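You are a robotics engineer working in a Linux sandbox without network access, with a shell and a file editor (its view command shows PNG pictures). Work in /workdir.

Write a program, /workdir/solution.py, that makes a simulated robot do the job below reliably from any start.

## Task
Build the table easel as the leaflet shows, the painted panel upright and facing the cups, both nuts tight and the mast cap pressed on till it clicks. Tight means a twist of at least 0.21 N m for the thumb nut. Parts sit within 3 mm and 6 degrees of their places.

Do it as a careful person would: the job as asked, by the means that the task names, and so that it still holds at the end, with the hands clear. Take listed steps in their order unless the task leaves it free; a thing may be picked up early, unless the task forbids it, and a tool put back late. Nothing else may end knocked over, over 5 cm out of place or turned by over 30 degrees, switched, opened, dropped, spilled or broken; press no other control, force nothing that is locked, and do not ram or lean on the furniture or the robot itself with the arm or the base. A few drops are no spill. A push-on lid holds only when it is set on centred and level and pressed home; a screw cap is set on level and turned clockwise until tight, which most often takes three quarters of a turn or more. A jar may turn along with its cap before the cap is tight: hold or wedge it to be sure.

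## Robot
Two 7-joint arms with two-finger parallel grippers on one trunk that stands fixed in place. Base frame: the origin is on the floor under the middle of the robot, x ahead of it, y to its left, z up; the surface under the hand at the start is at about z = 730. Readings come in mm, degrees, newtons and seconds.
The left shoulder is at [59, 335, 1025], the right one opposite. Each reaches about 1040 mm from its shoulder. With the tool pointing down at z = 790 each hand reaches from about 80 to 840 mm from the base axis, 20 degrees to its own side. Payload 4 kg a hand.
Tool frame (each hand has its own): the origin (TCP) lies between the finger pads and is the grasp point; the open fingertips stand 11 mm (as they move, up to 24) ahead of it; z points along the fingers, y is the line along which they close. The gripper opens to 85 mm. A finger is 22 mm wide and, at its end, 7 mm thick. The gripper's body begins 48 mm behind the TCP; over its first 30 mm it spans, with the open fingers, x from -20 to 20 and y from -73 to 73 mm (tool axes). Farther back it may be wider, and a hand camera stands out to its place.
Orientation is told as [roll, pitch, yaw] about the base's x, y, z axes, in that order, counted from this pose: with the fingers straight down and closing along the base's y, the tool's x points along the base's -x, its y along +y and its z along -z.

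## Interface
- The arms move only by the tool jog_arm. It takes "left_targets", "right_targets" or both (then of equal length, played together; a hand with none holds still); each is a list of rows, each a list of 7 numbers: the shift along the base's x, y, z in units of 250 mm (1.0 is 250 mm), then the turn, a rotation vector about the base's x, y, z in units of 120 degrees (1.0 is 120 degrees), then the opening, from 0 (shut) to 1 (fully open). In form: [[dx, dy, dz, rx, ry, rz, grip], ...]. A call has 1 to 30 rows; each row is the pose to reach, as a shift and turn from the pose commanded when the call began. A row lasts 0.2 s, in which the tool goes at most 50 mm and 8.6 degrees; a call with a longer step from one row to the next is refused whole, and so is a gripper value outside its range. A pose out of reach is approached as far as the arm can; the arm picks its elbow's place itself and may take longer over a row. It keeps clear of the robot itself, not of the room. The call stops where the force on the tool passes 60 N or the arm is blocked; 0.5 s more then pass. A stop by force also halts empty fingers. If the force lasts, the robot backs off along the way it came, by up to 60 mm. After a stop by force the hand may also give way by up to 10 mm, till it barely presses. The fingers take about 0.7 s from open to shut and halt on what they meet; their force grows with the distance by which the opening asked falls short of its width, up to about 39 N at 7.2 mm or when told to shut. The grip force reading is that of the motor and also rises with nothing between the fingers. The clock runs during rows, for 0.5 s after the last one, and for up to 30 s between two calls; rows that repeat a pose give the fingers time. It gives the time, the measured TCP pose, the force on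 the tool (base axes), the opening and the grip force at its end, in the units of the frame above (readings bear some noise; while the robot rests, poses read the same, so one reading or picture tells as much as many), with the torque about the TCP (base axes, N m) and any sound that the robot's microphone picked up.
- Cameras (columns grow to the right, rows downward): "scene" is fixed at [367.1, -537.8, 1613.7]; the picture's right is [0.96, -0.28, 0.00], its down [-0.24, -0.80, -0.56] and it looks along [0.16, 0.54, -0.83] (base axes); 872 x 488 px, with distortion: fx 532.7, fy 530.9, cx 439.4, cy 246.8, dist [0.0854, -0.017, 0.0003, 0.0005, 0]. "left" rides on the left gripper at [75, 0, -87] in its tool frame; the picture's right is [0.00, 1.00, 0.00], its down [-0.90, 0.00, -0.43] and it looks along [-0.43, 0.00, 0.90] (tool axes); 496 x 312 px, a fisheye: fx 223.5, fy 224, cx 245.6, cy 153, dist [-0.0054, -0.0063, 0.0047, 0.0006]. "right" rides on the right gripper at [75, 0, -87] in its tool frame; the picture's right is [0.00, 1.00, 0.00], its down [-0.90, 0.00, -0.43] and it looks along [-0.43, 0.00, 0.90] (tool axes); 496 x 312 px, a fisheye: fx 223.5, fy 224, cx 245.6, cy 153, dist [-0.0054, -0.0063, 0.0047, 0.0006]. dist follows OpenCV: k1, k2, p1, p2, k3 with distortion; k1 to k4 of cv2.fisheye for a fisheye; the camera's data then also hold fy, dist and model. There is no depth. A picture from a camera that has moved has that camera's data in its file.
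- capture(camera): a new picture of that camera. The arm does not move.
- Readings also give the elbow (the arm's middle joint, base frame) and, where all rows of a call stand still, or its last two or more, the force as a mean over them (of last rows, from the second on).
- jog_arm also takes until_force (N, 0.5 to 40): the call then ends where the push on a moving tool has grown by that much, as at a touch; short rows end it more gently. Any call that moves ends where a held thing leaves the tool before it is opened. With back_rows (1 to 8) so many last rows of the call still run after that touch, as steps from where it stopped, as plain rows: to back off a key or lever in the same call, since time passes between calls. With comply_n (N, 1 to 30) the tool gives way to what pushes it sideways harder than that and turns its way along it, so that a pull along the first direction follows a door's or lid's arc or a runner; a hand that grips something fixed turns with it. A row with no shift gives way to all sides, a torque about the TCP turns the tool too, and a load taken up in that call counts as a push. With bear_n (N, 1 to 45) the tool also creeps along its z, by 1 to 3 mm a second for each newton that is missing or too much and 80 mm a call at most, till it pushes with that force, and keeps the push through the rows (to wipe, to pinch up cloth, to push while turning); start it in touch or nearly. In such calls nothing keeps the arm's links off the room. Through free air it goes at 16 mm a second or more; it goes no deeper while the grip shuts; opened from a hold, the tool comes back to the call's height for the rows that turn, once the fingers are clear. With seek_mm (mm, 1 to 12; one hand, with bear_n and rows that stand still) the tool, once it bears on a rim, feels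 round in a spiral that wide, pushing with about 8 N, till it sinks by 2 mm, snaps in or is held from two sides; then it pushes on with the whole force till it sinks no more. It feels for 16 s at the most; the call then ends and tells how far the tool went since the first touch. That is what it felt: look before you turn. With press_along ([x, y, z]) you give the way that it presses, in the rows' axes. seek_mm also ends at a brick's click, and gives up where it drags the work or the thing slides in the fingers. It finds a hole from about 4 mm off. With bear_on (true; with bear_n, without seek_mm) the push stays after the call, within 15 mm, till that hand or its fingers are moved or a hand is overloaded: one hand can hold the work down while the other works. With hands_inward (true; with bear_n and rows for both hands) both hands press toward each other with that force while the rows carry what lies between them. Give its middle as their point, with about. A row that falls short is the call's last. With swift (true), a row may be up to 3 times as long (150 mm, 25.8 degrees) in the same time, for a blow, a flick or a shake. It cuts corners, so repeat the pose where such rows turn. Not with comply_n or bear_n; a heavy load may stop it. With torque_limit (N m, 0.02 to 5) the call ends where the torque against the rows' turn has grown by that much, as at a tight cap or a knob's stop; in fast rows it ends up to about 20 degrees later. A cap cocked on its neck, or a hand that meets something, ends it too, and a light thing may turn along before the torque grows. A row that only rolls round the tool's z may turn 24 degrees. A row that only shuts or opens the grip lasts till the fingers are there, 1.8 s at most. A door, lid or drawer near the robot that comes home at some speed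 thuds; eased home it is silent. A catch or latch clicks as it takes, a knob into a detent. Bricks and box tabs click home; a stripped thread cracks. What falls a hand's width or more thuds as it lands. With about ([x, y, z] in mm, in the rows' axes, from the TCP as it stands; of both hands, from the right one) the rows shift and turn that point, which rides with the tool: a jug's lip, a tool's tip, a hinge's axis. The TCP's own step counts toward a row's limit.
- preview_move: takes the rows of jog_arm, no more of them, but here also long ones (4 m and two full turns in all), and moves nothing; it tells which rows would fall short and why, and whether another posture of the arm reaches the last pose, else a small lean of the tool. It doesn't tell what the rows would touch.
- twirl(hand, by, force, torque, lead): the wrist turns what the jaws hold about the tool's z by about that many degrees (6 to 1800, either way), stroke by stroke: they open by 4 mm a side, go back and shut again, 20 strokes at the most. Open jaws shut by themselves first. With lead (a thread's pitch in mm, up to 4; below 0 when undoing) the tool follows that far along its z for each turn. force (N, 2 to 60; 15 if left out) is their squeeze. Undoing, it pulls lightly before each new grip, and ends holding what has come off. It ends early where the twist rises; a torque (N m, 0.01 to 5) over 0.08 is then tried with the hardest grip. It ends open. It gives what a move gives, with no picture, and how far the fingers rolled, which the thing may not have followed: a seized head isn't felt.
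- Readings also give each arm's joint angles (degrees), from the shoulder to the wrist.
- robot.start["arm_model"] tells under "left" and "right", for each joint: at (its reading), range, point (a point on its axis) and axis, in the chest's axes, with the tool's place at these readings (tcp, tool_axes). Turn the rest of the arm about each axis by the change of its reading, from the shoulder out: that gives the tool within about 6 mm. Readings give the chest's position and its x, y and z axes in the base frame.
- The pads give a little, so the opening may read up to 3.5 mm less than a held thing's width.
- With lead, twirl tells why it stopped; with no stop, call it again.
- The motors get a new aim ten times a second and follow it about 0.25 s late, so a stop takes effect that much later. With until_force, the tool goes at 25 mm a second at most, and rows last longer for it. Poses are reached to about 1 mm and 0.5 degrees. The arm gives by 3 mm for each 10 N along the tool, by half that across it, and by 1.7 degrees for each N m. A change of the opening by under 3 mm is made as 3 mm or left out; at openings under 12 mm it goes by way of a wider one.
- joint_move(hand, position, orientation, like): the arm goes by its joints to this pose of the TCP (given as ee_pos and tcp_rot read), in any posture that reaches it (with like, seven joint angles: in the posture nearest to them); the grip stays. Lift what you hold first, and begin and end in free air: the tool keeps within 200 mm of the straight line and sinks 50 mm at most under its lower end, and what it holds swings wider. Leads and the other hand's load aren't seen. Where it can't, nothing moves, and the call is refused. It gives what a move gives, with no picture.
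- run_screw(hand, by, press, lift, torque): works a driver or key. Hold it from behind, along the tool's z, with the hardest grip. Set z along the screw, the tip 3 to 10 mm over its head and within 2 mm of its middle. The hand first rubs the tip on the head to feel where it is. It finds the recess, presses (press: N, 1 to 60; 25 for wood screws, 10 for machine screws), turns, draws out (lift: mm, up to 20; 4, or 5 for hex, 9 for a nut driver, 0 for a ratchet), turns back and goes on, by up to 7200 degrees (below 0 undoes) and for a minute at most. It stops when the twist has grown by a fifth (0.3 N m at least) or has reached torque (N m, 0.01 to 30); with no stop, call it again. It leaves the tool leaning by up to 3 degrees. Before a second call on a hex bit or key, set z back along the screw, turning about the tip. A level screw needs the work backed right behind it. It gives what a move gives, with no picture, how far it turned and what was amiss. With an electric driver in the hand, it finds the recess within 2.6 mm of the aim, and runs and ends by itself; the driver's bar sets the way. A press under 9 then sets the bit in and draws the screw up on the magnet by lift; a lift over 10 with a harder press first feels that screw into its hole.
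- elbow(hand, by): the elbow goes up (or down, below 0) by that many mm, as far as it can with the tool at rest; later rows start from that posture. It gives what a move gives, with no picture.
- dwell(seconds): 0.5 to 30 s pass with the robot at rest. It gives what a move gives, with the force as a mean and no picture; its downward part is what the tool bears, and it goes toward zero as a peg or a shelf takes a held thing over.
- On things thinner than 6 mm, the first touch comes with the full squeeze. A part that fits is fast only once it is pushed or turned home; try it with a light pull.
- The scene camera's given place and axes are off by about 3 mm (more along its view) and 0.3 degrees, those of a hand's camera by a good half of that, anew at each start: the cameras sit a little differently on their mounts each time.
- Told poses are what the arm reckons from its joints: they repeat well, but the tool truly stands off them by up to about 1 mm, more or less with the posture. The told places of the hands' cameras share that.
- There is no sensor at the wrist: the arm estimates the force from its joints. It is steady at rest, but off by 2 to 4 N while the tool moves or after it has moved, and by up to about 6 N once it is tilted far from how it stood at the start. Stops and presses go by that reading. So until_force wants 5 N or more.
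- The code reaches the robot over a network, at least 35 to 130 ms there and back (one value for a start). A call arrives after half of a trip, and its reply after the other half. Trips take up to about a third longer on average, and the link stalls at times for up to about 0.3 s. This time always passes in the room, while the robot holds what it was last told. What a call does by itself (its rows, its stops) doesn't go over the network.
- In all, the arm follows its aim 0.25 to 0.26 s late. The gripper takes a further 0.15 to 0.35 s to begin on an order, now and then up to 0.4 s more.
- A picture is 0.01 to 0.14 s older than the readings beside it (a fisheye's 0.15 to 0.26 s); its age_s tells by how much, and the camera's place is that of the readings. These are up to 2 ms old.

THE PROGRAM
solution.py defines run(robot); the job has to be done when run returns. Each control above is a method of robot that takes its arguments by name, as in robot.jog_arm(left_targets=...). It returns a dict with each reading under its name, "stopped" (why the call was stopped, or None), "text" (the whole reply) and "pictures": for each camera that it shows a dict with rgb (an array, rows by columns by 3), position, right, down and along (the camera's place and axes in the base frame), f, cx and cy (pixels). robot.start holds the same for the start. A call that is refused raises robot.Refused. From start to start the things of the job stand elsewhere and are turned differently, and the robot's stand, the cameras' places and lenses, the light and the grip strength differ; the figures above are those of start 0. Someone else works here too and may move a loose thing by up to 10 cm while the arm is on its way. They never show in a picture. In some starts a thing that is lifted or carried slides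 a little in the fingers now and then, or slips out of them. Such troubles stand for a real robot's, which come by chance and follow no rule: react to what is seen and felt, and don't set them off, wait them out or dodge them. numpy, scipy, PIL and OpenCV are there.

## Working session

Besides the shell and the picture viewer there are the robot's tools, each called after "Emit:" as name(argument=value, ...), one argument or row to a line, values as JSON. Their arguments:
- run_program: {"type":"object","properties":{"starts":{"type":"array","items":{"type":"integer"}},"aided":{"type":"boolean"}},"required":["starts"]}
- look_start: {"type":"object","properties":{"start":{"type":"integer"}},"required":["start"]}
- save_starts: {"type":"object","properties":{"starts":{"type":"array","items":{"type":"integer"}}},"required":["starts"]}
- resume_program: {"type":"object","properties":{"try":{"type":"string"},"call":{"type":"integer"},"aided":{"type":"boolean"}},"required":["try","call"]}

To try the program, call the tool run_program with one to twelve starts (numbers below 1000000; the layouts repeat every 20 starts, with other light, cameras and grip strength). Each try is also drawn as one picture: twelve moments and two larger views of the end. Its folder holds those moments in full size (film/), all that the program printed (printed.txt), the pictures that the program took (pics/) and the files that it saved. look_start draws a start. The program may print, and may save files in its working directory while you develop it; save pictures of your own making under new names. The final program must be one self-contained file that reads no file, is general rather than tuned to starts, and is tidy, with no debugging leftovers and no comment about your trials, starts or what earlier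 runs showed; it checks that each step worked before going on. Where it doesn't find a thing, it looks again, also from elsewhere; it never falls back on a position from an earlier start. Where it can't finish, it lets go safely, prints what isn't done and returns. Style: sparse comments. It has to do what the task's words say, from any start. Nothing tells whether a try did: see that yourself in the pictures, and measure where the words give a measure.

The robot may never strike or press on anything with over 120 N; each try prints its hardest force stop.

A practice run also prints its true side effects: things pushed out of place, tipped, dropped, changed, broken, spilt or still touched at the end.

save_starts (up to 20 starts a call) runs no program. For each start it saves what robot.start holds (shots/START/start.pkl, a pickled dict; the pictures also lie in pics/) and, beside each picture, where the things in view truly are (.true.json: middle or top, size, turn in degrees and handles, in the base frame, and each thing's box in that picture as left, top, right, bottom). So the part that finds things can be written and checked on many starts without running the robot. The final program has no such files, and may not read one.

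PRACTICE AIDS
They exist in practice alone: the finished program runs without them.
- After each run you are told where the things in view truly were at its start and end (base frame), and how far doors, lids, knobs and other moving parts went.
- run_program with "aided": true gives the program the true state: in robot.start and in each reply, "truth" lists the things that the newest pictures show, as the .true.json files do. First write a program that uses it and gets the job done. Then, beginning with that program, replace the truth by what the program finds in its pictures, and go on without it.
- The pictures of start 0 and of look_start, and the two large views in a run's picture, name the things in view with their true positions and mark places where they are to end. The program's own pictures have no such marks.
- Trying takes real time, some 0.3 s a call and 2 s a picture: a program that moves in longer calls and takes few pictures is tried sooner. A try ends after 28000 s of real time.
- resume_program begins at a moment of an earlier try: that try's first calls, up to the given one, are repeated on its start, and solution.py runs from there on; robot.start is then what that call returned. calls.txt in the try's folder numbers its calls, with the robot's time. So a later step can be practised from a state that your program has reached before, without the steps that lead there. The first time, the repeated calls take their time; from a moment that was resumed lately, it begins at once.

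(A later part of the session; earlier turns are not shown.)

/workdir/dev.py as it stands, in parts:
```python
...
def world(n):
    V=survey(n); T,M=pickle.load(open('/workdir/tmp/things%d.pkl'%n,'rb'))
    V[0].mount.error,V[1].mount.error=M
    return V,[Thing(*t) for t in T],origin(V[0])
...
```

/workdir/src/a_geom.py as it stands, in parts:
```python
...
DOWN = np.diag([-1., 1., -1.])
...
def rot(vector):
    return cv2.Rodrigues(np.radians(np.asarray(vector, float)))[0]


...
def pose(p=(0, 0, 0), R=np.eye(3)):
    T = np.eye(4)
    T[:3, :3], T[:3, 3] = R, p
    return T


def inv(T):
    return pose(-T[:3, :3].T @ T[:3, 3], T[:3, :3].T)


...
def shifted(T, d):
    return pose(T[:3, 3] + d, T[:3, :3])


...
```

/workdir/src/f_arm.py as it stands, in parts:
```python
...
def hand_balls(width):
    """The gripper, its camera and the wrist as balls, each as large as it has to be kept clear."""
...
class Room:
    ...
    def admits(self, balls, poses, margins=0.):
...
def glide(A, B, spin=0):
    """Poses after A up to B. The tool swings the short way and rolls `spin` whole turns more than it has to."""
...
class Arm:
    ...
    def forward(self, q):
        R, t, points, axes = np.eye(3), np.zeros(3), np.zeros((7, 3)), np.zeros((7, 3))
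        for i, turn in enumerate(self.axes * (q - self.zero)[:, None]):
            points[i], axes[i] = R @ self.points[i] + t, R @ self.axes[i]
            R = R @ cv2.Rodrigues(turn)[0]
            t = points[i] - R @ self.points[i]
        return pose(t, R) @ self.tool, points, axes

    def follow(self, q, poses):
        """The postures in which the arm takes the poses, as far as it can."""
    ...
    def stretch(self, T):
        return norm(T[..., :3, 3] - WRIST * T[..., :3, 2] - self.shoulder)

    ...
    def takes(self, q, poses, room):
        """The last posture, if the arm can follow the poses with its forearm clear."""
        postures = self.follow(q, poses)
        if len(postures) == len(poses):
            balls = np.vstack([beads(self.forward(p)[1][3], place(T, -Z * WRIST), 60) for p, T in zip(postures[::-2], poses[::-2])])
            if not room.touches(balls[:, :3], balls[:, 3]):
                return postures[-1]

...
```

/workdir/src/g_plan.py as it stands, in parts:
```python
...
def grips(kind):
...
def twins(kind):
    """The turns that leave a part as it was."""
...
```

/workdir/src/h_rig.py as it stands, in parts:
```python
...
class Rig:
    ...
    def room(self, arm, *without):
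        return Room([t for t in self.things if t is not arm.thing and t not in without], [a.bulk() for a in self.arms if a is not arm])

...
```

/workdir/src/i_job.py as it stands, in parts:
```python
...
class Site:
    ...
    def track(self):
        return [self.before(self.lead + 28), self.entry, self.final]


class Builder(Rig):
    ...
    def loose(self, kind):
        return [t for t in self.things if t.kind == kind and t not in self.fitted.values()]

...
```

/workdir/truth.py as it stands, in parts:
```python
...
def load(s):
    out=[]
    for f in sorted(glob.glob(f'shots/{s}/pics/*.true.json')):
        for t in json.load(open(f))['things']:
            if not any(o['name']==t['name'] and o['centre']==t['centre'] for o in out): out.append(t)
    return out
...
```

```bash
cd /workdir && cat src/i_job.py; cat dev.py t13.py
```

```text
# ---------------------------------------------------------------- building

# The leaflet's steps: a part, and on which side of the easel it goes.
STEPS = [(kind, side) for kind, sides in (
    ('upright', SIDES), ('peg', SIDES), ('ledge', [0]), ('rail', [0]), ('washer', SIDES), ('nut', SIDES), ('mast', [0]),
    ('peg', [0]), ('panel', [0]), ('clamp', [0]), ('cap', [0]), ('cup', SIDES)) for side in sides]
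SEARCH = [np.zeros(3)] + [n * r for r, k in ((.7, 4), (1.4, 6), (2.2, 9)) for n in circle(k)[np.argsort(np.arange(k) % 3, kind='stable')]]
PITCH, TIGHT = 1.2, .36


class Site:
    """Where a part first meets its place, where it ends, what it must clear on the way and which parts guide it."""

    def __init__(self, entry, final, guides, lead=0.):
        self.entry, self.final, self.guides, self.lead = entry, final, guides, lead
        self.way = unit(final[:3, 3] - entry[:3, 3]) if abs(final[2, 2]) < .5 else -entry[:3, 2]

    def before(self, distance):
        return shifted(self.entry, -self.way * distance)

    @property
    def track(self):
        return [self.before(self.lead + 28), self.entry, self.final]


class Builder(Rig):
    def site(self, kind, side):
        def on(thing, at, depth, R=LEVEL, guides=None, lead=0.):
            final = thing.T @ pose(at, R)
            return Site(final @ pose(Z * depth), final, guides or [thing], lead)

        def across(height):
            a, b = (place(post.T, Z * height) for post in posts)
            return pose((a + b) / 2, swing(Y, (b - a) * [1, 1, 0]))

        posts = [self.fitted.get(('upright', s)) for s in SIDES]
        post, ledge, rail, mast = (self.fitted.get(key) for key in (('upright', side), ('ledge', 0), ('rail', 0), ('mast', 0)))
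        if kind == 'upright':
            return on(self.base, (0, side * POST, 0), 20)
        if kind == 'peg':
            return on(post, (-10, 0, 32), -29.3, LYING) if side else on(rail, (13, 0, 11), -29.3, LYING.T)
        if kind == 'ledge':
            return Site(across(146), self.base.T @ pose(Z * 35.5), posts, 38)
        if kind == 'rail':
            return Site(across(184), across(146), posts)
        if kind in ('washer', 'nut'):
            return Site(*[pose(place(post.T, Z * z)) for z in (184, 171 if kind == 'washer' else 179)], [post])
        if kind == 'mast':
            return on(rail, (0, 0, 22), 21)
        if kind == 'panel':
            return on(ledge, (-21.5, 0, 10), 10, lead=10)
        if kind == 'clamp':
            return on(mast, (0, 0, 28), 28, lead=9)
        if kind == 'cap':
            return on(mast, (0, 0, 56), 9)
        return on(self.base, (-80, side * 36, -5), 5)

    def loose(self, kind):
        return [t for t in self.things if t.kind == kind and t not in self.fitted.values()]

    # ------------------------------------------------------------ keeping track

    def follow_easel(self, view, guides=()):
        """Brings the easel, and then the parts that are to guide the next one, in line with a picture."""
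        built = list(self.fitted.values())
        refine(self.base, [view], self.things, (5, 4, 3, 2), doubt((2., 2., .1), (.01, .01, .6)), riders=built)
        for thing in guides:
            R, step = thing.T[:3, :3], next((k for k, t in self.fitted.items() if t is thing), None)
            if thing.kind == 'upright':
                foot = self.site(*step).final
                trust = doubt((.5, .5, .15), (1., 1., 1.), R, R @ (-Z * 10 - thing.shape.middle))
                refine(thing, [view], self.things, (6, 4, 3, 2, 1.5), trust, foot)
            elif step:
                refine(thing, [view], self.things, (5, 4, 3, 2, 1.5), doubt((1.5, 1.5, .25), (.4, .4, .7)))

    def follow_load(self, arm, view):
        """Measures how the part sits in the fingers."""
        thing, grip = arm.thing, arm.plan.grip
        R = arm.at[:3, :3]
        trust = doubt((1.5, .25, .7), (.4, 4., .6), R, place(arm.at, Z * (tip(grip.width) - 6)) - thing.middle)
        refine(thing, [view], self.things, (7, 5, 4, 3, 2, 1.5), trust)
        arm.hold = inv(arm.at) @ thing.T

    # ------------------------------------------------------------ taking and letting go

    def take(self, thing, way):
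        arm, grip = way.arm, way.grip
        self.use(arm)
        arm.grip = way.gapes[0]
        if not self.travel(arm, backed(thing.T @ way.taken)):
            raise Failed(f'there is no way to the {thing.kind}')
        view = self.look(arm)
        seen = Thing(thing.kind, thing.T)
        others = [t for t in self.things if t is not thing]
        refine(seen, [view], others, (6, 4, 3, 2, 1.5), doubt((2., 2., .4), (.7, .7, 2.) if levelled(thing, others) else 2.))
        was = thing.T  # dev
        shown, due = support(seen, [view], others)
        if due > 40 and merit(seen, [view], others) < .33:
            self.note('not there', [view], [thing])  # dev
            raise Astray
        thing.T = seen.T
        self.note('take', [view], [thing], offset(thing.T, was, thing.shape.middle))  # dev
        tool = thing.T @ way.taken
        self.move(arm, backed(tool, 22))
        if self.feel(arm, tool) and gap(arm.at, tool)[0] > 2.5:
            log('   blocked', gap(arm.at, tool), arm.force)  # dev
            self.move(arm, backed(tool))
            raise Astray
        self.jaws(arm, grip.width - 4 if thing.kind == 'cup' else 0)
        log('   grip', arm.opening, grip.width, offset(arm.at, tool, np.zeros(3)))  # dev
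        if not -4 < arm.opening - grip.width < 2.5:
            self.jaws(arm, way.gapes[0])
            self.move(arm, backed(tool))
            raise Astray
        # The fingers centre a part and square it up, but leave it as it was along the pads.
        miss = offset(inv(tool) @ arm.at, np.eye(4), np.zeros(3)) * [1, 0, 1, 0, 1, 0]
        arm.thing, arm.plan, arm.hold = thing, way, inv(way.given @ pose(miss[:3], rot(miss[3:])))
        self.move(arm, lifted(arm, thing, arm.aim))

    def let_go(self, arm):
        arm.thing.views, arm.thing = [], None
        self.jaws(arm, arm.plan.gapes[1])
        self.move(arm, arm.within_reach(backed(arm.aim), REACH + 4))

    def stages(self, thing):
        """Poses on free spots of the mat in which a part would be easier to take."""
        spots = place(self.mat.T, grid((-120, 121), (-330, 331), 30, 0.).reshape(-1, 3))
        solids = Solids.join(t.shape.bulk.moved(t.T) for t in self.things if t not in (thing, self.mat))
        free = np.minimum(solids.distance(spots + Z * 5).min(1), solids.distance(spots + Z * 100).min(1) - 40)
        spots, free = spots[free > 25], free[free > 25]
        cost = np.abs(spots[:, 1]) / 4 + np.abs(spots[:, 0] - 480) / 3 - np.minimum(free, 40 + thing.shape.radius) * 3
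        chosen = []
        for spot in spots[np.argsort(cost)]:
            if len(chosen) < 3 and all(norm(spot - p) > 80 for p in chosen):
                chosen.append(spot)
        usual, odd, _ = RESTS[thing.kind]
        rests = [usual[0]] if thing.kind != 'clamp' else [rot(Y * 11.5)]
        if thing.T[2, :3] @ rests[0][2] < -.3:
            rests += [rot(X * s * 90) if thing.kind == 'clamp' else rot(Y * s * 90) for s in SIDES]
        for rest, spot, yaw in itertools.product(rests, chosen, (0, 90, 180, 270)):
            if yaw == 0 or thing.kind not in ROUND or rest is not LEVEL:
                R = rot(Z * yaw) @ rest
                T = pose(spot - R @ thing.shape.middle * [1, 1, 0] - Z * (thing.shape.hull @ R[2]).min(), R)
                if solids.distance(place(T, thing.shape.hull)).min() > 6:
                    yield T

    def restage(self, thing, track):
        """Puts a part down elsewhere, or another way up, so that it can be taken for its place."""
        room = Room([t for t in self.things if t is not thing])
        for final in self.stages(thing):
            upright = final[2, :3] @ RESTS[thing.kind][0][0][2] > .9
            way = plan(self.arms, room, thing, [shifted(final, Z * 35), final], 12)
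            if way and (not upright or plan(self.arms, room, Thing(thing.kind, final), track, 12)):
                break
        else:
            raise Failed(f'there is no way to take the {thing.kind}')
        log('restage', thing.kind, describe(way, thing.T, final))  # dev
        arm = way.arm
        self.take(thing, way)
        if not self.travel(arm, shifted(final, Z * 35) @ inv(arm.hold)):
            raise Failed(f'there is no way to carry the {thing.kind}')
        view = self.look(arm)
        self.follow_load(arm, view)
        self.note('stage', [view], [thing])  # dev
        self.move(arm, shifted(final, Z * 8) @ inv(arm.hold))
        self.feel(arm, shifted(final, -Z * .5) @ inv(arm.hold), 6, 2)
        thing.T = final
        self.let_go(arm)
        self.inspect(thing, 1)

    # ------------------------------------------------------------ putting together

    def aim_at(self, arm, step, distance):
        site = self.site(*step)
        self.move(arm, site.before(distance) @ inv(arm.hold))
        return self.sight(arm, step)

    def sight(self, arm, step):
        view = self.look(arm)
        old, hold = self.site(*step), arm.hold  # dev
        self.follow_load(arm, view)
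        self.follow_easel(view, self.site(*step).guides)
        site = self.site(*step)  # dev
        self.note('sight', [view], [arm.thing] + site.guides, 'hold', offset(arm.hold, hold, np.zeros(3)).round(1), 'site', offset(site.entry, old.entry, np.zeros(3)).round(1))  # dev
        return self.site(*step)

    def insert(self, arm, step):
        """Brings the held part into its place. Where it catches, it is lifted and tried a little to the side."""
        thing, site = arm.thing, self.site(*step)
        if not self.travel(arm, site.track[0] @ inv(arm.hold)):
            raise Failed(f'there is no way to carry the {thing.kind}')
        site = self.sight(arm, step)
        site = self.aim_at(arm, step, site.lead + 6)
        if site.lead:
            self.move(arm, site.before(site.lead + 4) @ inv(arm.hold))
            self.feel(arm, site.before(4) @ inv(arm.hold))
            site = self.sight(arm, step)
        for attempt, aside in enumerate(SEARCH):
            aside = swing(Z, site.way) @ aside
            start, inside, nearly, home = (shifted(T, aside + site.way * d) @ inv(arm.hold) for T, d in (
                (site.entry, -3), (site.entry, 3), (site.final, -2), (site.final, 1)))
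            self.move(arm, start)
            path = between(start, inside, 1.5) + between(inside, nearly, 5) + between(nearly, home, 1.5)
            stopped = self.jog({arm: path}, True, until_force=7)
            left = site.way @ (site.final[:3, 3] - thing.T[:3, 3])
            log('   try', attempt, bool(stopped), 'left %.1f' % left, 'off', (thing.T[:3, 3] - site.entry[:3, 3] - site.way * (site.way @ (thing.T[:3, 3] - site.entry[:3, 3]))).round(1), arm.force, arm.moment)  # dev
            if left < 2.5:
                return
            self.move(arm, start, True)
            if attempt % 4 == 3:
                site = self.sight(arm, step)
        raise Failed(f'the {thing.kind} does not go in')

    def fit(self, step):
        kind = step[0]
        for attempt in range(7):
            things = self.loose(kind)
            if not things:
                raise Failed(f'no {kind} was found')
            site = self.site(*step)
            things.sort(key=lambda t: norm(t.middle - site.final[:3, 3]) - 100 * (t.T[:3, 2] @ site.final[:3, 2]))
            thing = things[0]
            try:
                if not thing.checked:
                    if not levelled(thing, self.things) and kind != 'panel' or kind in ('nut', 'cap', 'cup'):
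                        self.inspect(thing, 1 if thing.T[2, 2] > .98 else 2)
                    thing.checked = True
                room = Room([t for t in self.things if t is not thing])
                way = plan(self.arms, room, thing, site.track)
                if not way:
                    self.restage(thing, site.track)
                    continue
                log('plan', step, describe(way, thing.T, site.final))  # dev
                self.take(thing, way)
                self.insert(way.arm, step)
                self.finish(way.arm, step)
                return
            except Astray:
                for arm in self.arms:
                    if arm.thing:
                        arm.thing, thing.fallen = None, True
                self.recover(thing)
                thing.checked = False
        raise Failed(f'the {kind} could not be put in place')

    def finish(self, arm, step):
        thing, kind = arm.thing, step[0]
        if kind == 'nut':
            self.turn(arm, thing, 90)
        self.let_go(arm)
        thing.T = self.site(*step).final
        if kind == 'washer':
            thing.T = shifted(thing.T, -Z * 3)
        self.fitted[step] = thing
        view = self.look(arm)
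        self.follow_easel(view, [thing])
        self.note('done', [view], [thing])  # dev
        if kind == 'nut':
            self.tighten(thing)

    # ------------------------------------------------------------ the nuts

    def stroke(self, arm, q, tool, nut, degrees, row=None):
        """The poses of a turn about the nut's axis, as far as the arm can follow them, and the last posture."""
        upright = angle(tool[:3, 2], -Z) < 1
        row = row or (23. if upright else 8.)
        axis, about = (-tool[:3, 2], tool[:3, 3]) if upright else (Z, nut.middle)
        n = int(np.ceil(abs(degrees) / row))
        poses = [shifted(turned(tool, axis * a, about), Z * PITCH * a / 360) for a in np.arange(1, n + 1) * -degrees / n]
        room, balls = self.room(arm, nut), hand_balls(38)
        postures = arm.follow(q, list(itertools.takewhile(lambda T: arm.stretch(T) < REACH + 2 and room.admits(balls, [T]), poses)))
        return poses[:len(postures)], postures[-1] if postures else q

    def turn(self, arm, nut, degrees, torque=.25, row=None):
        """Turns the held nut clockwise. Tells how far it went and whether it stopped at the torque."""
        poses = self.stroke(arm, arm.q, arm.aim, nut, degrees, row)[0]
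        if not poses:
            return 0., False
        steps = [arm.aim] + poses
        before = arm.moment  # dev
        stopped = self.jog({arm: poses}, True, torque_limit=torque)
        k = min(range(len(steps)), key=lambda i: gap(steps[i], arm.at)[1])
        went = k * gap(*steps[:2])[1]
        log('   turn %.0f of %.0f' % (went, len(poses) * gap(*steps[:2])[1]), bool(stopped), before, arm.moment, arm.force, arm.at[:3, 3], arm.opening)  # dev
        return went, bool(stopped)

    def wrench(self, nut):
        """The arm, its first pose and the length of the longest strokes with which it can turn a nut."""
        for lean, sweep in ((0, 300), (0, 200), (7, 160), (7, 120), (14, 120), (14, 90), (21, 90), (21, 60), (28, 60)):
            for arm in sorted(self.arms, key=lambda a: norm(a.shoulder - nut.middle)):
                inward = unit((arm.shoulder - nut.middle) * [1, 1, 0])
                if arm.stretch(pose(nut.middle + Z * 20, rot(cross(Z, inward) * lean) @ DOWN)) > REACH:
                    continue
                for yaw in range(0, 360, 20) if lean == 0 else (0, 180):
                    R = rot(cross(Z, inward) * lean) @ swing(-X, inward) @ rot(Z * yaw) @ DOWN
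                    tool = turned(pose(place(nut.T, Z * 8.5) - R[:, 2] * (tip(27) - 4), R), Z * sweep / 2, nut.middle)
                    room = self.room(arm, nut)
                    q = arm.route(arm.q, arm.aim, backed(tool, 25), hand_balls(38), room)[1]
                    q = None if q is None else arm.takes(q, [tool], room)
                    if q is not None and len(self.stroke(arm, q, tool, nut, sweep)[0]) * (8 if lean else 23) >= sweep:
                        log('   wrench', arm.name, lean, sweep, yaw)  # dev
                        return arm, tool, sweep
        raise Failed('a nut is out of reach')

    def tighten(self, nut):
        self.use(min(self.arms, key=lambda a: norm(a.shoulder - nut.middle)))
        arm, first, sweep = self.wrench(nut)
        self.use(arm)
        arm.grip, total, snug = 38, 0., 0
        self.travel(arm, backed(first, 25))
        self.feel(arm, first)
        while total < 3600:
            self.jaws(arm, 0)
            went, stopped = self.turn(arm, nut, 50, TIGHT, 2.5) if snug else self.turn(arm, nut, sweep)
            total += went
            nut.T, first = (shifted(T, -Z * PITCH * went / 360) for T in (nut.T, first))
            self.jaws(arm, 38)
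            snug += stopped
            if snug > 2:
                break
            if not snug or went > 20:
                back = self.stroke(arm, arm.q, arm.aim, nut, -went)[0]
                self.jog({arm: [shifted(T, Z * (first[2, 3] - T[2, 3])) for T in back]})
                self.move(arm, first) if gap(arm.aim, first)[0] > 1 or gap(arm.aim, first)[1] > 1 else None
        self.move(arm, arm.within_reach(backed(arm.aim), REACH + 4))
        view = self.look(arm)
        self.note('tight', [view], [nut], total)  # dev

    def build(self):
        self.survey()
        for thing in self.things:
            thing.views = self.views
        self.note('survey', self.views[2:], [])  # dev
        self.views = []
        for step in STEPS:
            self.fit(step)
            self.views = []


def describe(way, start, final):  # dev
    def one(T): return '(z%s x%s s%.0f)' % (T[:3, 2].round(1), T[:3, 0].round(1), way.arm.stretch(T))  # dev
    return ' '.join([way.arm.name, 'w%g' % way.grip.width, str(way.grip.spot), 'c%.1f' % way.grip.cost, one(start @ way.taken), one(final @ way.given), str(way.gapes)])  # dev
# dev
# dev
def run(robot):
    builder = Builder(robot)
    try:
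        builder.build()
    except Failed as reason:
        print('Not finished:', reason)
        log('FAILED', reason)  # dev
import glob,pickle,sys,time,os
os.environ.setdefault('OPENBLAS_NUM_THREADS','1')
exec(''.join(open(f).read() for f in sorted(glob.glob('/workdir/src/*.py'))))
np.set_printoptions(precision=2,suppress=True,linewidth=190)
CAM=pose(EYE,np.array([[0,1,0],[-.9037,0,-.4281],[-.4281,0,.9037]]).T)
def views_of(path):
    P=pickle.load(open(path,'rb')); M={'left':Mount(),'right':Mount()}; out=[]; fs={}
    names=sorted(glob.glob(os.path.dirname(path)+'/pics/*.png'))[-len(P):]
    for c,name in zip(P,names+[None]*99):
        if c['model']!='fisheye': out.append(None); continue
        if 'hands' in c: h=c['cam']; p,R,w=c['hands'][h]; tool=pose(p,R)
        else:
            h='left' if 'left' in name else 'right'; w=85
            tool=pose(c['position'],np.array([c[k] for k in ('right','down','along')]).T)@inv(CAM)
        v=View(c,tool,w,M[h]); v.truth=c.get('truth'); v.hand=h; v.hands=c.get('hands'); out.append(v)
    return out
def survey(n): return views_of(glob.glob(f'/workdir/runs/01[23]_start{n}/pics.pkl')[0])
def draw(view,things,s=4,crop=None,others=None,pad=15,size=None):
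    uv=np.concatenate([view.project(place(t.T,t.shape.hull)) for t in (crop or things)])
    x0,y0=np.maximum(uv.min(0)-pad,0).astype(int); x1,y1=np.minimum(uv.max(0)+pad,[496,312]).astype(int)
    if x1<=x0+3 or y1<=y0+3: return np.zeros((8,8,3),np.uint8)
    if size: s=size/max(x1-x0,y1-y0)
    im=cv2.resize(view.rgb[y0:y1,x0:x1],None,fx=s,fy=s,interpolation=cv2.INTER_CUBIC)
    for t in things:
        p,a,r=t.outline(view,things if others is None else others)
        for q,k in zip(view.project(place(t.T,p)),r):
            u,v=((q-[x0,y0]+.5)*s-.5).round().astype(int); im[max(v,0):max(v+2,0),max(u,0):max(u+2,0)]=(0,0,255) if k else (0,160,0)
    return im
def sheet(ims,out='tmp/a.png',width=1700):
    rows=[[]]
    for i in ims:
        if sum(j.shape[1]+4 for j in rows[-1])+i.shape[1]>width and rows[-1]: rows.append([])
        rows[-1].append(i)
    rs=[]
    for r in rows:
        h=max(i.shape[0] for i in r); rs.append(np.hstack([np.pad(i,((0,h-i.shape[0]),(0,4),(0,0))) for i in r]))
    w=max(r.shape[1] for r in rs)
    cv2.imwrite('/workdir/'+out,np.vstack([np.pad(r,((0,4),(0,w-r.shape[1]),(0,0))) for r in rs])[...,::-1])
def at(kind,c,R=np.eye(3)): return Thing(kind,pose(np.array(c,float)-R@SHAPES[kind].middle,R))
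def kit(O):
    O=np.array(O,float); L=rot(Y*90)
    return [Thing('base',pose(O+[610,55,768])),at('upright',O+[552,240,752],L),at('upright',O+[552,296,752],L),at('mast',O+[462,427,749],L),
      at('peg',O+[503,-125,750],L),at('peg',O+[503,-177,750],L),at('peg',O+[487,-229,750],L.T),at('washer',O+[415,-135,752]),at('washer',O+[415,-185,752])]
def origin(v): return np.array(min([t for t in v.truth if 'upright' in t['name']],key=lambda t:t['centre'][1])['centre'])-[552,240,752]
def table(thing,views,others,least=6):
    """mean residual (mm) per straight edge or circle"""
    acc={}
    for v in views:
        p,a,r=thing.outline(v,others)
        if not len(p): continue
        f,s,k=v.edges(place(thing.T,p),a@thing.T[:3,:3].T,2.5)
        E=thing.shape.edges
        for q,n,ff,ss,kk in zip(p,a,f,s,k):
            if ss<6 or kk<1.0: continue
            d=norm(E[:,0]-q); i=d.argmin()
            if d[i]>1e-6: key='sil z%d'%(round(q[2]/12)*12); acc.setdefault(key,[]).append(ff/kk); continue
            e=E[i]; m=e[1] if abs(e[1]@n)>abs(e[2]@n) else e[2]; o=e[2] if m is e[1] else e[1]
            if abs(m@n)<.85: continue
            if np.abs(m).max()>.9999: j=np.abs(m).argmax(); key='%s=%g(%s)'%('xyz'[j],round(q[j],1),'+' if m[j]>0 else '-'); acc.setdefault(key,[]).append(ff/kk/n[j])
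            else: key='round %s'%np.round(q@np.abs(e[2]),1)+('o' if not thing.shape.cuts.__len__() or np.abs(thing.shape.cuts.distance(q[None])).min()>.01 else 'i'); acc.setdefault(key,[]).append(ff/kk/(m@n))
    print(thing.kind,'  '.join('%s:%+.2f/%d'%(k,np.median(x),len(x)) for k,x in sorted(acc.items()) if len(x)>=least))
def world(n):
    V=survey(n); T,M=pickle.load(open('/workdir/tmp/things%d.pkl'%n,'rb'))
    V[0].mount.error,V[1].mount.error=M
    return V,[Thing(*t) for t in T],origin(V[0])
def truths(V,name):
    return list({tuple(t['centre']):t for v in V for t in v.truth if name in t['name']}.values())
# offline planner test with perfect knowledge
from dev import *
import dev
class R: pass
for n in map(int,sys.argv[1:]):
    V,T,O=world(n); r=R(); r.start=pickle.load(open('shots/%d/start.pkl'%n,'rb')); b=Builder(r); b.things=T; b.mat=T[0]; b.base=T[1]
    for t in truths(V,'cup'):
        if sum(q.kind=='cup' for q in T)<2 and all(norm(q.middle-t['centre'])>15 for q in T): T.append(at('cup',t['centre']))
    for t in list(T): T+=fixtures(t,b.mat)
    def goto(arm,G,balls=None):
        p,q=arm.route(arm.q,arm.aim,G,hand_balls(40) if balls is None else balls,b.room(arm) if balls is None else Room([]))
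        if p is None: print('   no route',arm.name,G[:3,3]); return
        arm.q,arm.aim,arm.at=q,G,G
    def do(way,thing,track):
        a=way.arm; o=b.arms[a is b.arms[0]]; goto(o,pose([370,500*o.side,1080],DOWN)); tk=thing.T@way.taken
        room=Room([t for t in T if t is not thing])
        p,q=a.route(a.q,a.aim,backed(tk),hand_balls(way.gapes[0]),Room(T)); q=a.takes(q,between(backed(tk),tk)+between(tk,lifted(a,thing,tk)),room)
        p,q=a.route(q,lifted(a,thing,tk),track[0]@way.given,np.vstack([hand_balls(way.grip.width),load_balls(thing,inv(way.given))]),room)
        G=backed(track[-1]@way.given); a.q=a.takes(q,between(p[-1],track[-1]@way.given)+[G],room); a.aim=a.at=G; thing.T=track[-1]
    out=[]
    for step in STEPS:
        t0=time.time(); site=b.site(*step); things=b.loose(step[0])
        things.sort(key=lambda t: norm(t.middle - site.final[:3, 3]) - 100 * (t.T[:3, 2] @ site.final[:3, 2])); thing=things[0]
        room=Room([t for t in T if t is not thing]); way=plan(b.arms,room,thing,site.track); tag=''
        if not way:
            for final in b.stages(thing):
                w=plan(b.arms,room,thing,[shifted(final,Z*35),final],12)
                if w and plan(b.arms,room,Thing(thing.kind,final),site.track,12): do(w,thing,[shifted(final,Z*35),final]); way=plan(b.arms,room,thing,site.track); tag='R'; break
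        if way:
            if len(sys.argv)<3: print(step,tag,describe(way,thing.T,site.final),'%.1fs'%(time.time()-t0),np.degrees(way.arm.q).round())
            do(way,thing,site.track)
        else: thing.T=site.final; tag='FAIL'
        b.fitted[step]=thing
        if step[0]=='nut':
            o=min(b.arms,key=lambda a:-norm(a.shoulder-thing.middle)); goto(o,pose([370,500*o.side,1080],DOWN))
            try: a,f,sw=b.wrench(thing); tag+='/%d,%d'%(round(angle(f[:3,2],-Z)),sw); goto(a,backed(f)); thing.T=shifted(thing.T,-Z*7)
            except Failed: tag+='/NOWRENCH'
        if tag or time.time()-t0>4: out.append('%s%d:%s(%.0fs)'%(*step,tag,time.time()-t0))
    print(n,*out,flush=True)
```

View /workdir/start0/pics/000_scene.png

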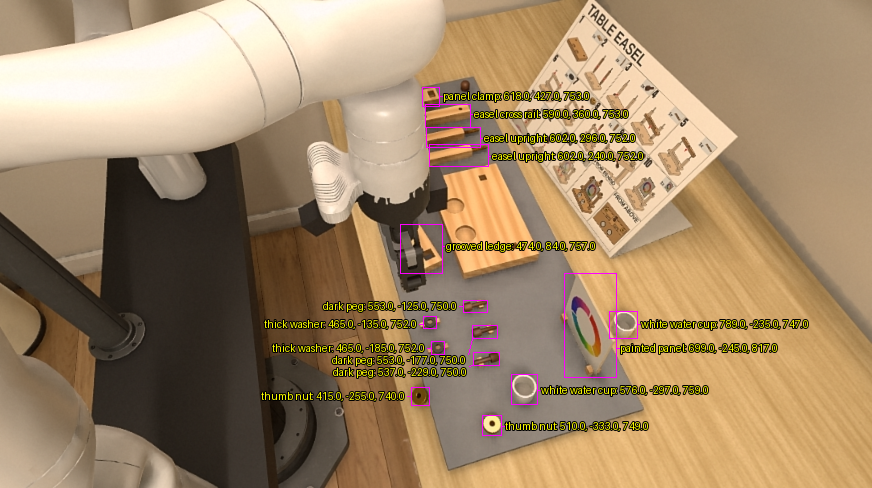

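```bash
cd /workdir && time python t13.py 1
```

```text
('upright', -1)  left w20 [  0.   0. 105.] c9.3 (z[-0.  0. -1.] x[-1. -0.  0.] s529) (z[ 1. -0. -0.] x[-0.  0. -1.] s458) (34, 34) 0.5s [ -9.  31. -43.  84.  22.  74. 144.]
   no route right [ 370. -500. 1080.]
('upright', 1)  left w20 [ 0.  0. 80.] c6.3 (z[-0.5  0.  -0.9] x[-0.9 -0.   0.5] s658) (z[ 0.9 -0.  -0.5] x[-0.5  0.  -0.9] s327) (34, 34) 0.0s [ 64.  68.  -2. 110. 115.  91.   3.]
   no route right [ 370. -500. 1080.]
('peg', -1)  right w15.6 [  0.   0. -12.] c14.8 (z[ 0.4  0.  -0.9] x[-0.9 -0.  -0.4] s365) (z[ 0.4  0.  -0.9] x[-0.9  0.  -0.4] s509) (29.6, 29.6) 0.2s [-24.  33. -60.  89.  30.  75. 140.]
('peg', 1)  right w15.6 [  0.   0. -12.] c14.8 (z[ 0.4  0.  -0.9] x[-0.9 -0.  -0.4] s339) (z[ 0.4  0.  -0.9] x[-0.9  0.  -0.4] s632) (29.6, 29.6) 0.1s [ 16.  41. -35.  95.  56.  45. 100.]
('rail', 0)  left w26 [ 0.  0. 11.] c5.3 (z[-0.  0. -1.] x[ 1.  0. -0.] s485) (z[-0. -0. -1.] x[ 0.  1. -0.] s658) (40, 40) 0.6s [ -50.    7.  -24.   93.    3.   80. -155.]
   no route right [ 370. -500. 1080.]
('washer', -1)  right w22 [0. 0. 2.] c31.6 (z[ 0.1  0.  -1. ] x[-1.  -0.3 -0.1] s370) (z[ 0.1  0.1 -1. ] x[-0.9 -0.5 -0.1] s633) (36, 36) 0.1s [ 40.  54. -26.  64.  46.  59. 104.]
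   no route left [ 370.  500. 1080.]
('washer', 1)  left w22 [0. 0. 2.] c31.6 (z[ 0.1 -0.  -1. ] x[-1.   0.3 -0.1] s601) (z[ 0.1 -0.  -1. ] x[-1.   0.3 -0.1] s593) (36, 36) 0.1s [  15.   49.  -34.   46.   25.   90. -128.]
   no route right [ 370. -500. 1080.]
('nut', -1)  right w27.2 [0.  0.  8.5] c13.6 (z[ 0.1  0.  -1. ] x[-1.  -0.3 -0.1] s412) (z[ 0.1  0.1 -1. ] x[-0.9 -0.5 -0.1] s638) (36.2, 41.2) 0.1s [  8.  46. -49.  56.  35.  83. 163.]
('nut', 1)  right w27.2 [0.  0.  8.5] c13.5 (z[ 0.2  0.2 -0.9] x[-0.2  1.   0.2] s348) (z[ 0.6 -0.  -0.8] x[-0.8  0.  -0.6] s625) (36.2, 41.2) 0.0s [ 18.  51. -38.  36.  29.  98. 119.]
   no route right [ 370. -500. 1080.]
('mast', 0)  left w22 [ 0.  0. 32.] c8.7 (z[-0.5  0.  -0.9] x[ 0.9  0.  -0.5] s587) (z[ 0.9 -0.  -0.5] x[ 0.5 -0.   0.9] s400) (36, 36) 0.8s [ -77.   53. -117.   92.   50.  109.  148.]
('peg', 0)  left w15.6 [  0.   0. -12.] c16.2 (z[-0.1 -0.3 -1. ] x[-1.   0.   0.1] s687) (z[-0.1 -0.5 -0.9] x[-1.   0.1  0.1] s657) (24.6, 29.6) 0.2s [  34.   25.  -23.  120.  102.   53. -135.]
('panel', 0) R left w4 [  0.  36. 138.] c14.7 (z[ 0.1 -0.  -1. ] x[0. 1. 0.] s386) (z[-0.  0. -1.] x[0. 1. 0.] s636) (18, 18) 2.5s [ -82.   45. -108.   93.   43.  101.  157.]
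('clamp', 0)  left w52 [-12.   0.   6.] c7.6 (z[ 0.1 -0.  -1. ] x[ 0.4 -0.9  0.1] s556) (z[-0.  -0.3 -1. ] x[ 0.   1.  -0.3] s630) (66, 66) 0.2s [  11.   43.  -33.   53.   22.   89. -127.]
('cap', 0)  left w21 [0. 0. 7.] c18.3 (z[ 0.1 -0.  -1. ] x[-0.9 -0.4 -0.1] s393) (z[ 0.1 -0.  -1. ] x[-1.   0.3 -0.1] s650) (35, 35) 0.3s [   2.   42.  -38.   56.   11.   81. -121.]
('cup', -1)  right w38 [ 0.  0. 18.] c7.1 (z[ 0.2  0.1 -1. ] x[-0.8 -0.5 -0.3] s539) (z[ 0.2  0.1 -1. ] x[-0.8 -0.5 -0.3] s511) (52, 52) 0.8s [   5.    6.   38.   95.   -4.   80. -146.]
('cup', 1)  right w38 [ 0.  0. 18.] c7.1 (z[ 0.3  0.  -1. ] x[-1.   0.  -0.3] s414) (z[ 0.2 -0.1 -1. ] x[-0.9  0.3 -0.3] s598) (52, 52) 2.9s [ 10.  48. -48.  94.  54.  47. 130.]
1 ledge0:FAIL(1s) nut-1:/0,300(0s) nut1:/14,90(4s) panel0:R(3s)
real	0m15.925s
user	0m15.856s
sys	0m0.068s
```

```bash
cd /workdir && cat > t14.py <<'E'
from dev import *
class R: pass
n=1
V,T,O=world(n); r=R(); r.start=pickle.load(open('shots/%d/start.pkl'%n,'rb')); b=Builder(r); b.things=T; b.mat=T[0]; b.base=T[1]
a=b.arms[1]
print(np.degrees(a.q),np.degrees(a.low),np.degrees(a.high),a.aim)
G=pose([370,-500,1080],DOWN)
p=glide(a.aim,G); room=b.room(a)
print(room.admits(hand_balls(40),p), len(a.follow(a.q,p)),len(p), np.degrees(a.follow(a.q,p)))
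print(a.takes(a.q,p,room))
print(len(grips('ledge')),[(g.width,g.spot,g.T[:3,2].round(1),g.T[:3,0].round(1),round(g.cost,1)) for g in grips('ledge') if g.T[2,2]<-.99][:20])
print(r.start['arm_model'])
E
python t14.py
```

```text
[-23.9  33.2 -60.2  89.   29.5  75.  139.9] [-175. -126. -175.    2. -175. -117. -175.] [175. 126. 175. 145. 175. 117. 175.] [[  -1.     0.     0.   493.3]
 [   0.     1.     0.  -228.8]
 [  -0.     0.    -1.   992. ]
 [   0.     0.     0.     1. ]]
True 4 7 [[-32.15  29.9  -62.84  92.03  27.37  74.98 145.14]
 [-41.11  26.8  -65.63  94.21  25.14  75.4  151.28]
 [-50.6   24.07 -68.46  95.54  23.    76.23 158.2 ]
 [-60.36  21.84 -71.22  96.02  21.15  77.46 165.67]]
None
266 [(50, array([-7.,  0., 10.]), array([ 0., -0., -1.]), array([-0., -1.,  0.]), 7.0), (50, array([-7.,  0., 10.]), array([ 0., -0., -1.]), array([ 0.,  1., -0.]), 7.0), (50, array([-7.,  0., 10.]), array([ 0., -0., -1.]), array([-0., -1.,  0.]), 6.2), (50, array([-7.,  0., 10.]), array([ 0., -0., -1.]), array([ 0.,  1., -0.]), 6.2), (50, array([ -7., -22.,  10.]), array([ 0., -0., -1.]), array([-0., -1.,  0.]), 9.5), (50, array([ -7., -22.,  10.]), array([ 0., -0., -1.]), array([ 0.,  1., -0.]), 9.6), (50, array([ -7., -22.,  10.]), array([ 0., -0., -1.]), array([-0., -1.,  0.]), 8.5), (50, array([ -7., -22.,  10.]), array([ 0., -0., -1.]), array([ 0.,  1., -0.]), 8.7), (50, array([-7., 22., 10.]), array([ 0., -0., -1.]), array([-0., -1.,  0.]), 9.6), (50, array([-7., 22., 10.]), array([ 0., -0., -1.]), array([ 0.,  1., -0.]), 9.5), (50, array([-7., 22., 10.]), array([ 0., -0., -1.]), array([-0., -1.,  0.]), 8.7), (50, array([-7., 22., 10.]), array([ 0., -0., -1.]), array([ 0.,  1., -0.]), 8.5)]
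{'left': {'at': [-8.96, 31.04, -43.27, 83.56, 21.56, 73.87, 143.77], 'range': [[-175.0, 175.0], [-126.0, 126.0], [-175.0, 175.0], [2.0, 145.0], [-175.0, 175.0], [-117.0, 117.0], [-175.0, 175.0]], 'point': [[60.0, 330.0, -128.4], [59.2, 335.3, 0.0], [165.3, 358.5, 180.2], [269.5, 370.2, 362.7], [428.2, 246.8, 307.2], [510.3, 186.6, 277.9], [510.2, 186.3, 110.4]], 'axis': [[0.0, 0.0, -1.0], [-0.1558, 0.9878, 0.0], [0.5094, 0.0803, 0.8568], [0.4667, 0.8107, -0.3535], [0.7755, -0.5672, -0.2771], [0.5902, 0.8072, -0.0005], [0.0004, -0.0009, -1.0]], 'slides': [False, False, False, False, False, False, False], 'tcp': [510.3, 186.2, -31.6], 'tool_axes': [[-1.0, -0.0009, -0.0004], [-0.0009, 1.0, -0.0009], [0.0004, -0.0009, -1.0]]}, 'right': {'at': [-23.88, 33.25, -60.19, 89.03, 29.54, 74.98, 139.95], 'range': [[-175.0, 175.0], [-126.0, 126.0], [-175.0, 175.0], [2.0, 145.0], [-175.0, 175.0], [-117.0, 117.0], [-175.0, 175.0]], 'point': [[60.0, -330.0, -128.4], [57.8, -334.9, 0.0], [160.7, -387.4, 175.9], [263.2, -429.3, 354.9], [414.5, -295.1, 304.1], [492.7, -229.1, 276.7], [492.8, -229.0, 109.3]], 'axis': [[0.0, 0.0, 1.0], [0.4048, 0.9144, 0.0], [-0.5013, 0.2219, -0.8363], [-0.4623, 0.7483, 0.4757], [-0.7398, -0.6213, 0.2584], [-0.6433, 0.7657, -0.0007], [-0.0012, 0.0, 1.0]], 'slides': [False, False, False, False, False, False, False], 'tcp': [493.0, -229.0, -32.8], 'tool_axes': [[-1.0, 0.0003, -0.0012], [0.0003, 1.0, 0.0], [0.0012, 0.0, -1.0]]}}
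```

```bash
cd /workdir && cat > t14.py <<'E'
from dev import *
class R: pass
n=1
V,T,O=world(n); r=R(); r.start=pickle.load(open('shots/%d/start.pkl'%n,'rb')); b=Builder(r); b.things=T; b.mat=T[0]; b.base=T[1]
a=b.arms[0]
th=b.loose('upright'); print([t.T[:3,3] for t in th], th[0].T)
for thing in th:
  for side in (-1,1):
    site=b.site('upright',side)
    for p in (15,30,45):
        tk=pose(thing.T[:3,3]+X*80,rot(Y*p)@DOWN); hold=inv(tk)@thing.T
        for tw in twins('upright'):
            gv=site.track[0]@tw@inv(hold)
            if gv[0,2]>0: break
        p1=glide(a.aim,tk); q1=a.follow(a.q,p1)
        p2=glide(tk,shifted(gv,Z*0)); q2=a.follow(q1[-1],p2)
        print(side,p,len(q1),len(p1),len(q2),len(p2),np.degrees(q1[-1]).round(),np.degrees(q2[-1]).round(),a.forward(q2[-1])[1][3].round(),round(a.stretch(tk)),round(a.stretch(gv)))
E
python t14.py; cat kin.py | head -60; ls runs/006*/ ; grep -n "joint" runs/006*/printed.txt | head
```

```text
[array([469.73, 295.85, 751.97]), array([469.9 , 239.87, 751.96])] [[ -0.     0.     1.   469.73]
 [  0.01   1.    -0.   295.85]
 [ -1.     0.01  -0.   751.97]
 [  0.     0.     0.     1.  ]]
-1 15 6 6 6 11 [-14.  60. -34.  78.  30.  66. 155.] [ 50.  39.  27. 114.  75.   1.  73.] [ 237.  128. 1349.] 573 449
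-1 30 6 6 9 11 [-10.  71. -33.  57.  26.  90. 161.] [ 55.  40.  17. 107.  86.  18.  56.] [ 221.  113. 1347.] 647 465
-1 45 5 6 11 11 [ -6.  73. -34.  47.  23. 103. 161.] [49. 41.  3. 96. 74. 31. 71.] [ 244.  125. 1343.] 713 504
1 15 6 6 7 11 [-14.  60. -34.  78.  30.  66. 155.] [ 59.  46.  55. 127.  41. -28. 107.] [ 225.   70. 1311.] 573 318
1 30 6 6 8 11 [-10.  71. -33.  57.  26.  90. 161.] [ 53.  38.  44. 119.  74. -13.  80.] [ 226.  125. 1353.] 647 341
1 45 5 6 11 11 [ -6.  73. -34.  47.  23. 103. 161.] [ 41.  32.  17. 119. 130.  15.  24.] [ 231.  187. 1382.] 713 392
-1 15 6 6 6 11 [ -8.  61. -35.  76.  29.  67. 150.] [ 45.  39.  16. 111.  74.   9.  74.] [ 249.  147. 1353.] 580 449
-1 30 6 6 9 11 [ -5.  72. -34.  55.  24.  90. 157.] [ 54.  40.  15. 105.  83.  20.  59.] [ 226.  115. 1346.] 653 465
-1 45 5 6 11 11 [ -2.  74. -35.  45.  21. 104. 158.] [49. 41.  3. 96. 74. 31. 71.] [ 243.  124. 1342.] 718 504
1 15 6 6 6 11 [ -8.  61. -35.  76.  29.  67. 150.] [ 51.  40.  41. 121.  62. -14.  91.] [ 240.  122. 1343.] 580 318
1 30 6 6 8 11 [ -5.  72. -34.  55.  24.  90. 157.] [ 52.  37.  40. 118.  76.  -9.  77.] [ 226.  132. 1357.] 653 341
1 45 5 6 11 11 [ -2.  74. -35.  45.  21. 104. 158.] [ 40.  32.  15. 118. 127.  16.  28.] [ 234.  193. 1382.] 718 392
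class Chain:
    def __init__(s, start, h):
        m = start['arm_model'][h]
        s.at = np.radians(m['at']); s.lo, s.hi = np.radians(np.array(m['range']).T)
        s.pt = np.array(m['point'], float) + start['chest position']
        s.ax = np.array(m['axis'], float); s.ax /= np.linalg.norm(s.ax, axis=1, keepdims=True)
        s.tcp = np.array(m['tcp']) + start['chest position']
        s.R = np.array(m['tool_axes'], float).T
        s.K = [np.array([[0,-a[2],a[1]],[a[2],0,-a[0]],[-a[1],a[0],0]]) for a in s.ax]
        s.K2 = [k@k for k in s.K]
    def fk(s, q):
        R = np.eye(3); t = np.zeros(3); P = []; A = []
        for i in range(7):
            P.append(R@s.pt[i]+t); A.append(R@s.ax[i])
            d = q[i]-s.at[i]
            R = R@(np.eye(3)+np.sin(d)*s.K[i]+(1-np.cos(d))*s.K2[i])
            t = P[-1]-R@s.pt[i]
        return R@s.tcp+t, R@s.R, np.array(P), np.array(A)
calls.txt
film
film.png
pics
pics.pkl
printed.txt
solution.py
```

```bash
cd /workdir && head -c 2500 runs/006*/printed.txt; echo; head -c 1200 runs/006*/calls.txt; ls runs; grep -l "q\b" runs/*/log.txt 2>/dev/null
```

```text
pre t 4.7 [570.0, 239.9, 799.3] [0.0, 30.1, 0.0] F [-2.5, -2.2, 1.3] M [0.07, -0.31, -0.13] op 35.9 0.0 []
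pre t 5.7 [570.8, 240.3, 800.8] [0.0, 30.0, 0.0] F [-3.0, -0.6, 1.0] M [-0.13, -0.36, 0.0] op 35.9 0.1 []
pre t 6.7 [569.7, 240.0, 799.7] [0.0, 30.0, 0.0] F [-3.5, -0.4, 0.4] M [-0.12, -0.37, 0.0] op 35.9 0.1 []
down t 8.7 [569.7, 240.0, 770.8] [0.0, 30.0, 0.0] F [-2.6, -2.4, 1.7] M [0.11, -0.59, -0.18] op 35.9 0.0 []
shut t 10.3 [569.7, 240.1, 771.0] [0.0, 30.0, 0.0] F [-2.7, -2.2, 1.7] M [0.09, -0.61, -0.17] op 19.9 27.9 []
up t 12.0 [570.1, 239.8, 930.6] [0.0, 30.0, 0.0] F [-3.0, -0.7, 1.5] M [0.06, -0.65, 0.07] op 19.9 27.5 []
over t 16.8 [591.5, -34.0, 891.6] [0.0, -59.5, 0.1] F [4.2, -0.3, -2.0] M [-0.03, 0.1, -0.03] op 19.9 27.5 []
over t 17.9 [591.4, -35.0, 892.8] [-0.7, -60.2, 0.7] F [4.3, -1.9, -3.2] M [0.08, 0.03, 0.11] op 19.9 27.8 []
over t 18.9 [591.5, -35.0, 891.3] [0.3, -60.0, -0.2] F [4.3, -1.6, -0.9] M [0.03, 0.31, 0.05] op 19.9 27.8 []
over t 19.9 [591.5, -35.1, 892.3] [0.2, -60.0, -0.1] F [3.7, -2.0, -1.0] M [0.05, 0.24, 0.09] op 19.9 28.0 []
in t 21.1 [592.1, -35.6, 887.2] [0.2, -60.0, -0.1] F [3.6, -1.4, -1.9] M [-0.06, 0.12, 0.09] op 19.9 28.0 []
in t 22.1 [591.7, -35.6, 886.3] [0.2, -60.0, -0.1] F [2.1, -0.7, 2.8] M [0.03, 0.22, 0.1] op 19.9 27.7 []
in t 23.1 [591.6, -35.5, 877.7] [0.4, -60.1, -0.3] F [3.9, -1.8, -2.6] M [0.05, 0.03, 0.17] op 19.9 28.4 []
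in t 24.1 [591.8, -35.4, 872.6] [0.2, -60.0, -0.1] F [2.2, -3.3, -2.3] M [0.19, 0.0, 0.38] op 19.9 27.7 []
in t 25.1 [592.0, -35.3, 867.9] [0.2, -60.0, -0.1] F [2.7, -1.1, -1.2] M [0.08, 0.06, 0.14] op 19.9 27.6 []
in t 26.2 [591.6, -35.3, 867.8] [0.2, -60.2, 0.0] F [0.4, 0.2, 6.0] M [0.18, 0.11, 0.15] op 19.9 27.6 []
in t 27.2 [592.0, -35.3, 867.6] [0.0, -60.7, 0.2] F [-1.1, 1.0, 12.5] M [0.21, 0.03, 0.17] op 19.9 27.5 []
seek t 44.1 [591.1, -35.8, 865.2] [-0.1, -61.4, 0.6] F [7.4, -1.7, 5.8] M [0.26, -0.25, 0.15] op 19.9 27.6 ['the left tool went since the first touch: [-0.7, -0.6, -2.1]']
    easel upright [610.0, -36.0, 850.0] -89.0 0
    easel upright [552.0, 296.0, 752.0] -90.0 90
open t 46.3 [591.0, -35.9, 865.2] [0.0, -61.5, 0.5] F [3.7, -2.6, -1.4] M [0.21, 0.07, 0.14] op 40.2 0.2 []
    easel upright [610.0, -36.0, 850.0] -89.0 0
    easel upright [552.0, 296.0, 752.0] -90.0 90
pre t 53.7 [570.1, 294.5, 800.0] [0.3, 30.2, -0.1] F [-2.4, -1.7, 1.2] M [0.06, -0.38, -0.12] op 35.9 0.1 []
pre t 54.8 [570.3, 296.5, 800.3] [-0.3, 30.0, 0.1] F [-1.0, -1.6, 0.6] M [0.1, -0.1
1 1.6 s jog_arm
2 3.2 s jog_arm
3 4.7 s jog_arm
4 5.7 s jog_arm
5 6.7 s jog_arm
6 8.7 s jog_arm
7 10.3 s jog_arm
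8 10.4 s capture
9 12.0 s jog_arm
10 12.1 s capture
11 15.8 s jog_arm
12 16.8 s jog_arm
13 17.9 s jog_arm
14 18.9 s jog_arm
15 19.9 s jog_arm
16 20.0 s capture
17 21.1 s jog_arm
18 22.1 s jog_arm
19 23.1 s jog_arm
20 24.1 s jog_arm
21 25.1 s jog_arm
22 26.2 s jog_arm
23 27.2 s jog_arm
24 27.3 s capture
25 44.1 s jog_arm
26 44.2 s capture
27 46.3 s jog_arm
28 47.5 s jog_arm
29 47.6 s capture
30 50.1 s jog_arm
31 52.3 s jog_arm
32 53.7 s jog_arm
33 54.8 s jog_arm
34 55.8 s jog_arm
35 57.8 s jog_arm
36 59.4 s jog_arm
37 59.5 s capture
38 61.1 s jog_arm
39 61.2 s capture
40 65.5 s jog_arm
41 66.5 s jog_arm
42 67.5 s jog_arm
43 68.5 s jog_arm
44 69.6 s jog_arm
45 69.7 s capture
46 70.7 s jog_arm
47 71.7 s jog_arm
48 72.7 s jog_arm
49 73.8 s jog_arm
50 74.8 s jog_arm
51 75.8 s jog_arm
52 76.8 s jog_arm
53 76.9 s capture
54 86.2 s jog_arm
55 86.3 s capture
56 87.9 s jog_arm
57 89.2 s jog_arm
58 89.3 s capture
59 92.8 s jog_arm
60 93.0 s capture
002_start1
003_start1
004_start1
005_start1
006_start1
007_start2
007_start3
007_start5
007_start6
008_start1
009_start1
009_start15
010_start12
010_start5
010_start6
011_start12
011_start25
011_start5
011_start6
012_start0
012_start1
012_start2
012_start3
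012_start4
012_start5
012_start6
012_start7
012_start8
012_start9
013_start10
013_start11
013_start12
013_start13
013_start14
013_start15
013_start16
013_start17
013_start18
013_start19
```

```bash
cd /workdir && grep -h -i -m3 "short\|preview\|posture" runs/00*/printed.txt | cut -c1-500 | head -14; grep -n "preview\|joint_move\|elbow" runs/00*/solution.py | cut -c1-220 | head -20
```

```text
{'stopped': None, 'text': 'left hand would fall short: row 1 (row 1: joint 4 at its end (1 is at the shoulder); short by 194.0 mm and 0.0 degrees; no clear posture reaches the last pose from here)', 'left hand would fall short': 'row 1 (row 1: joint 4 at its end (1 is at the shoulder); short by 194.0 mm and 0.0 degrees; no clear posture reaches the last pose from here)', 'pictures': {}}
left hand would fall short: row 2, 3 (row 2: joint 7 at its end (1 is at the shoulder); short by 0.0 mm and 39.0 degrees; another posture of the arm reaches the last pose)
runs/005_start1/solution.py:71:        o=b.move('left',p,R); print(p,rpy,pre,'t',o['t'],o['left_ee_pos'],o['left_joint angles'],o['left_elbow'],o['stopped'])
runs/005_start1/solution.py:91:    o=robot.preview_move(left_targets=[[1.5,0,0,0,0,0,1.0]]); print({k:v for k,v in o.items() if k!='truth'})
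runs/005_start1/solution.py:92:    o=robot.preview_move(left_targets=[[0,0,0,0,0,0.5,1.0],[0,0,0,0,0,1.0,1.0],[0,0,0,0,0,1.4,1.0]]); print(o['text'])
runs/005_start1/solution.py:93:    o=robot.joint_move(hand='left',position=[500,300,1000],orientation=[0,0,0],like=[-7.2, 20.9, -26.1, 87.8, 9.4, 73.6, 159.8]); print(o['text'])
```

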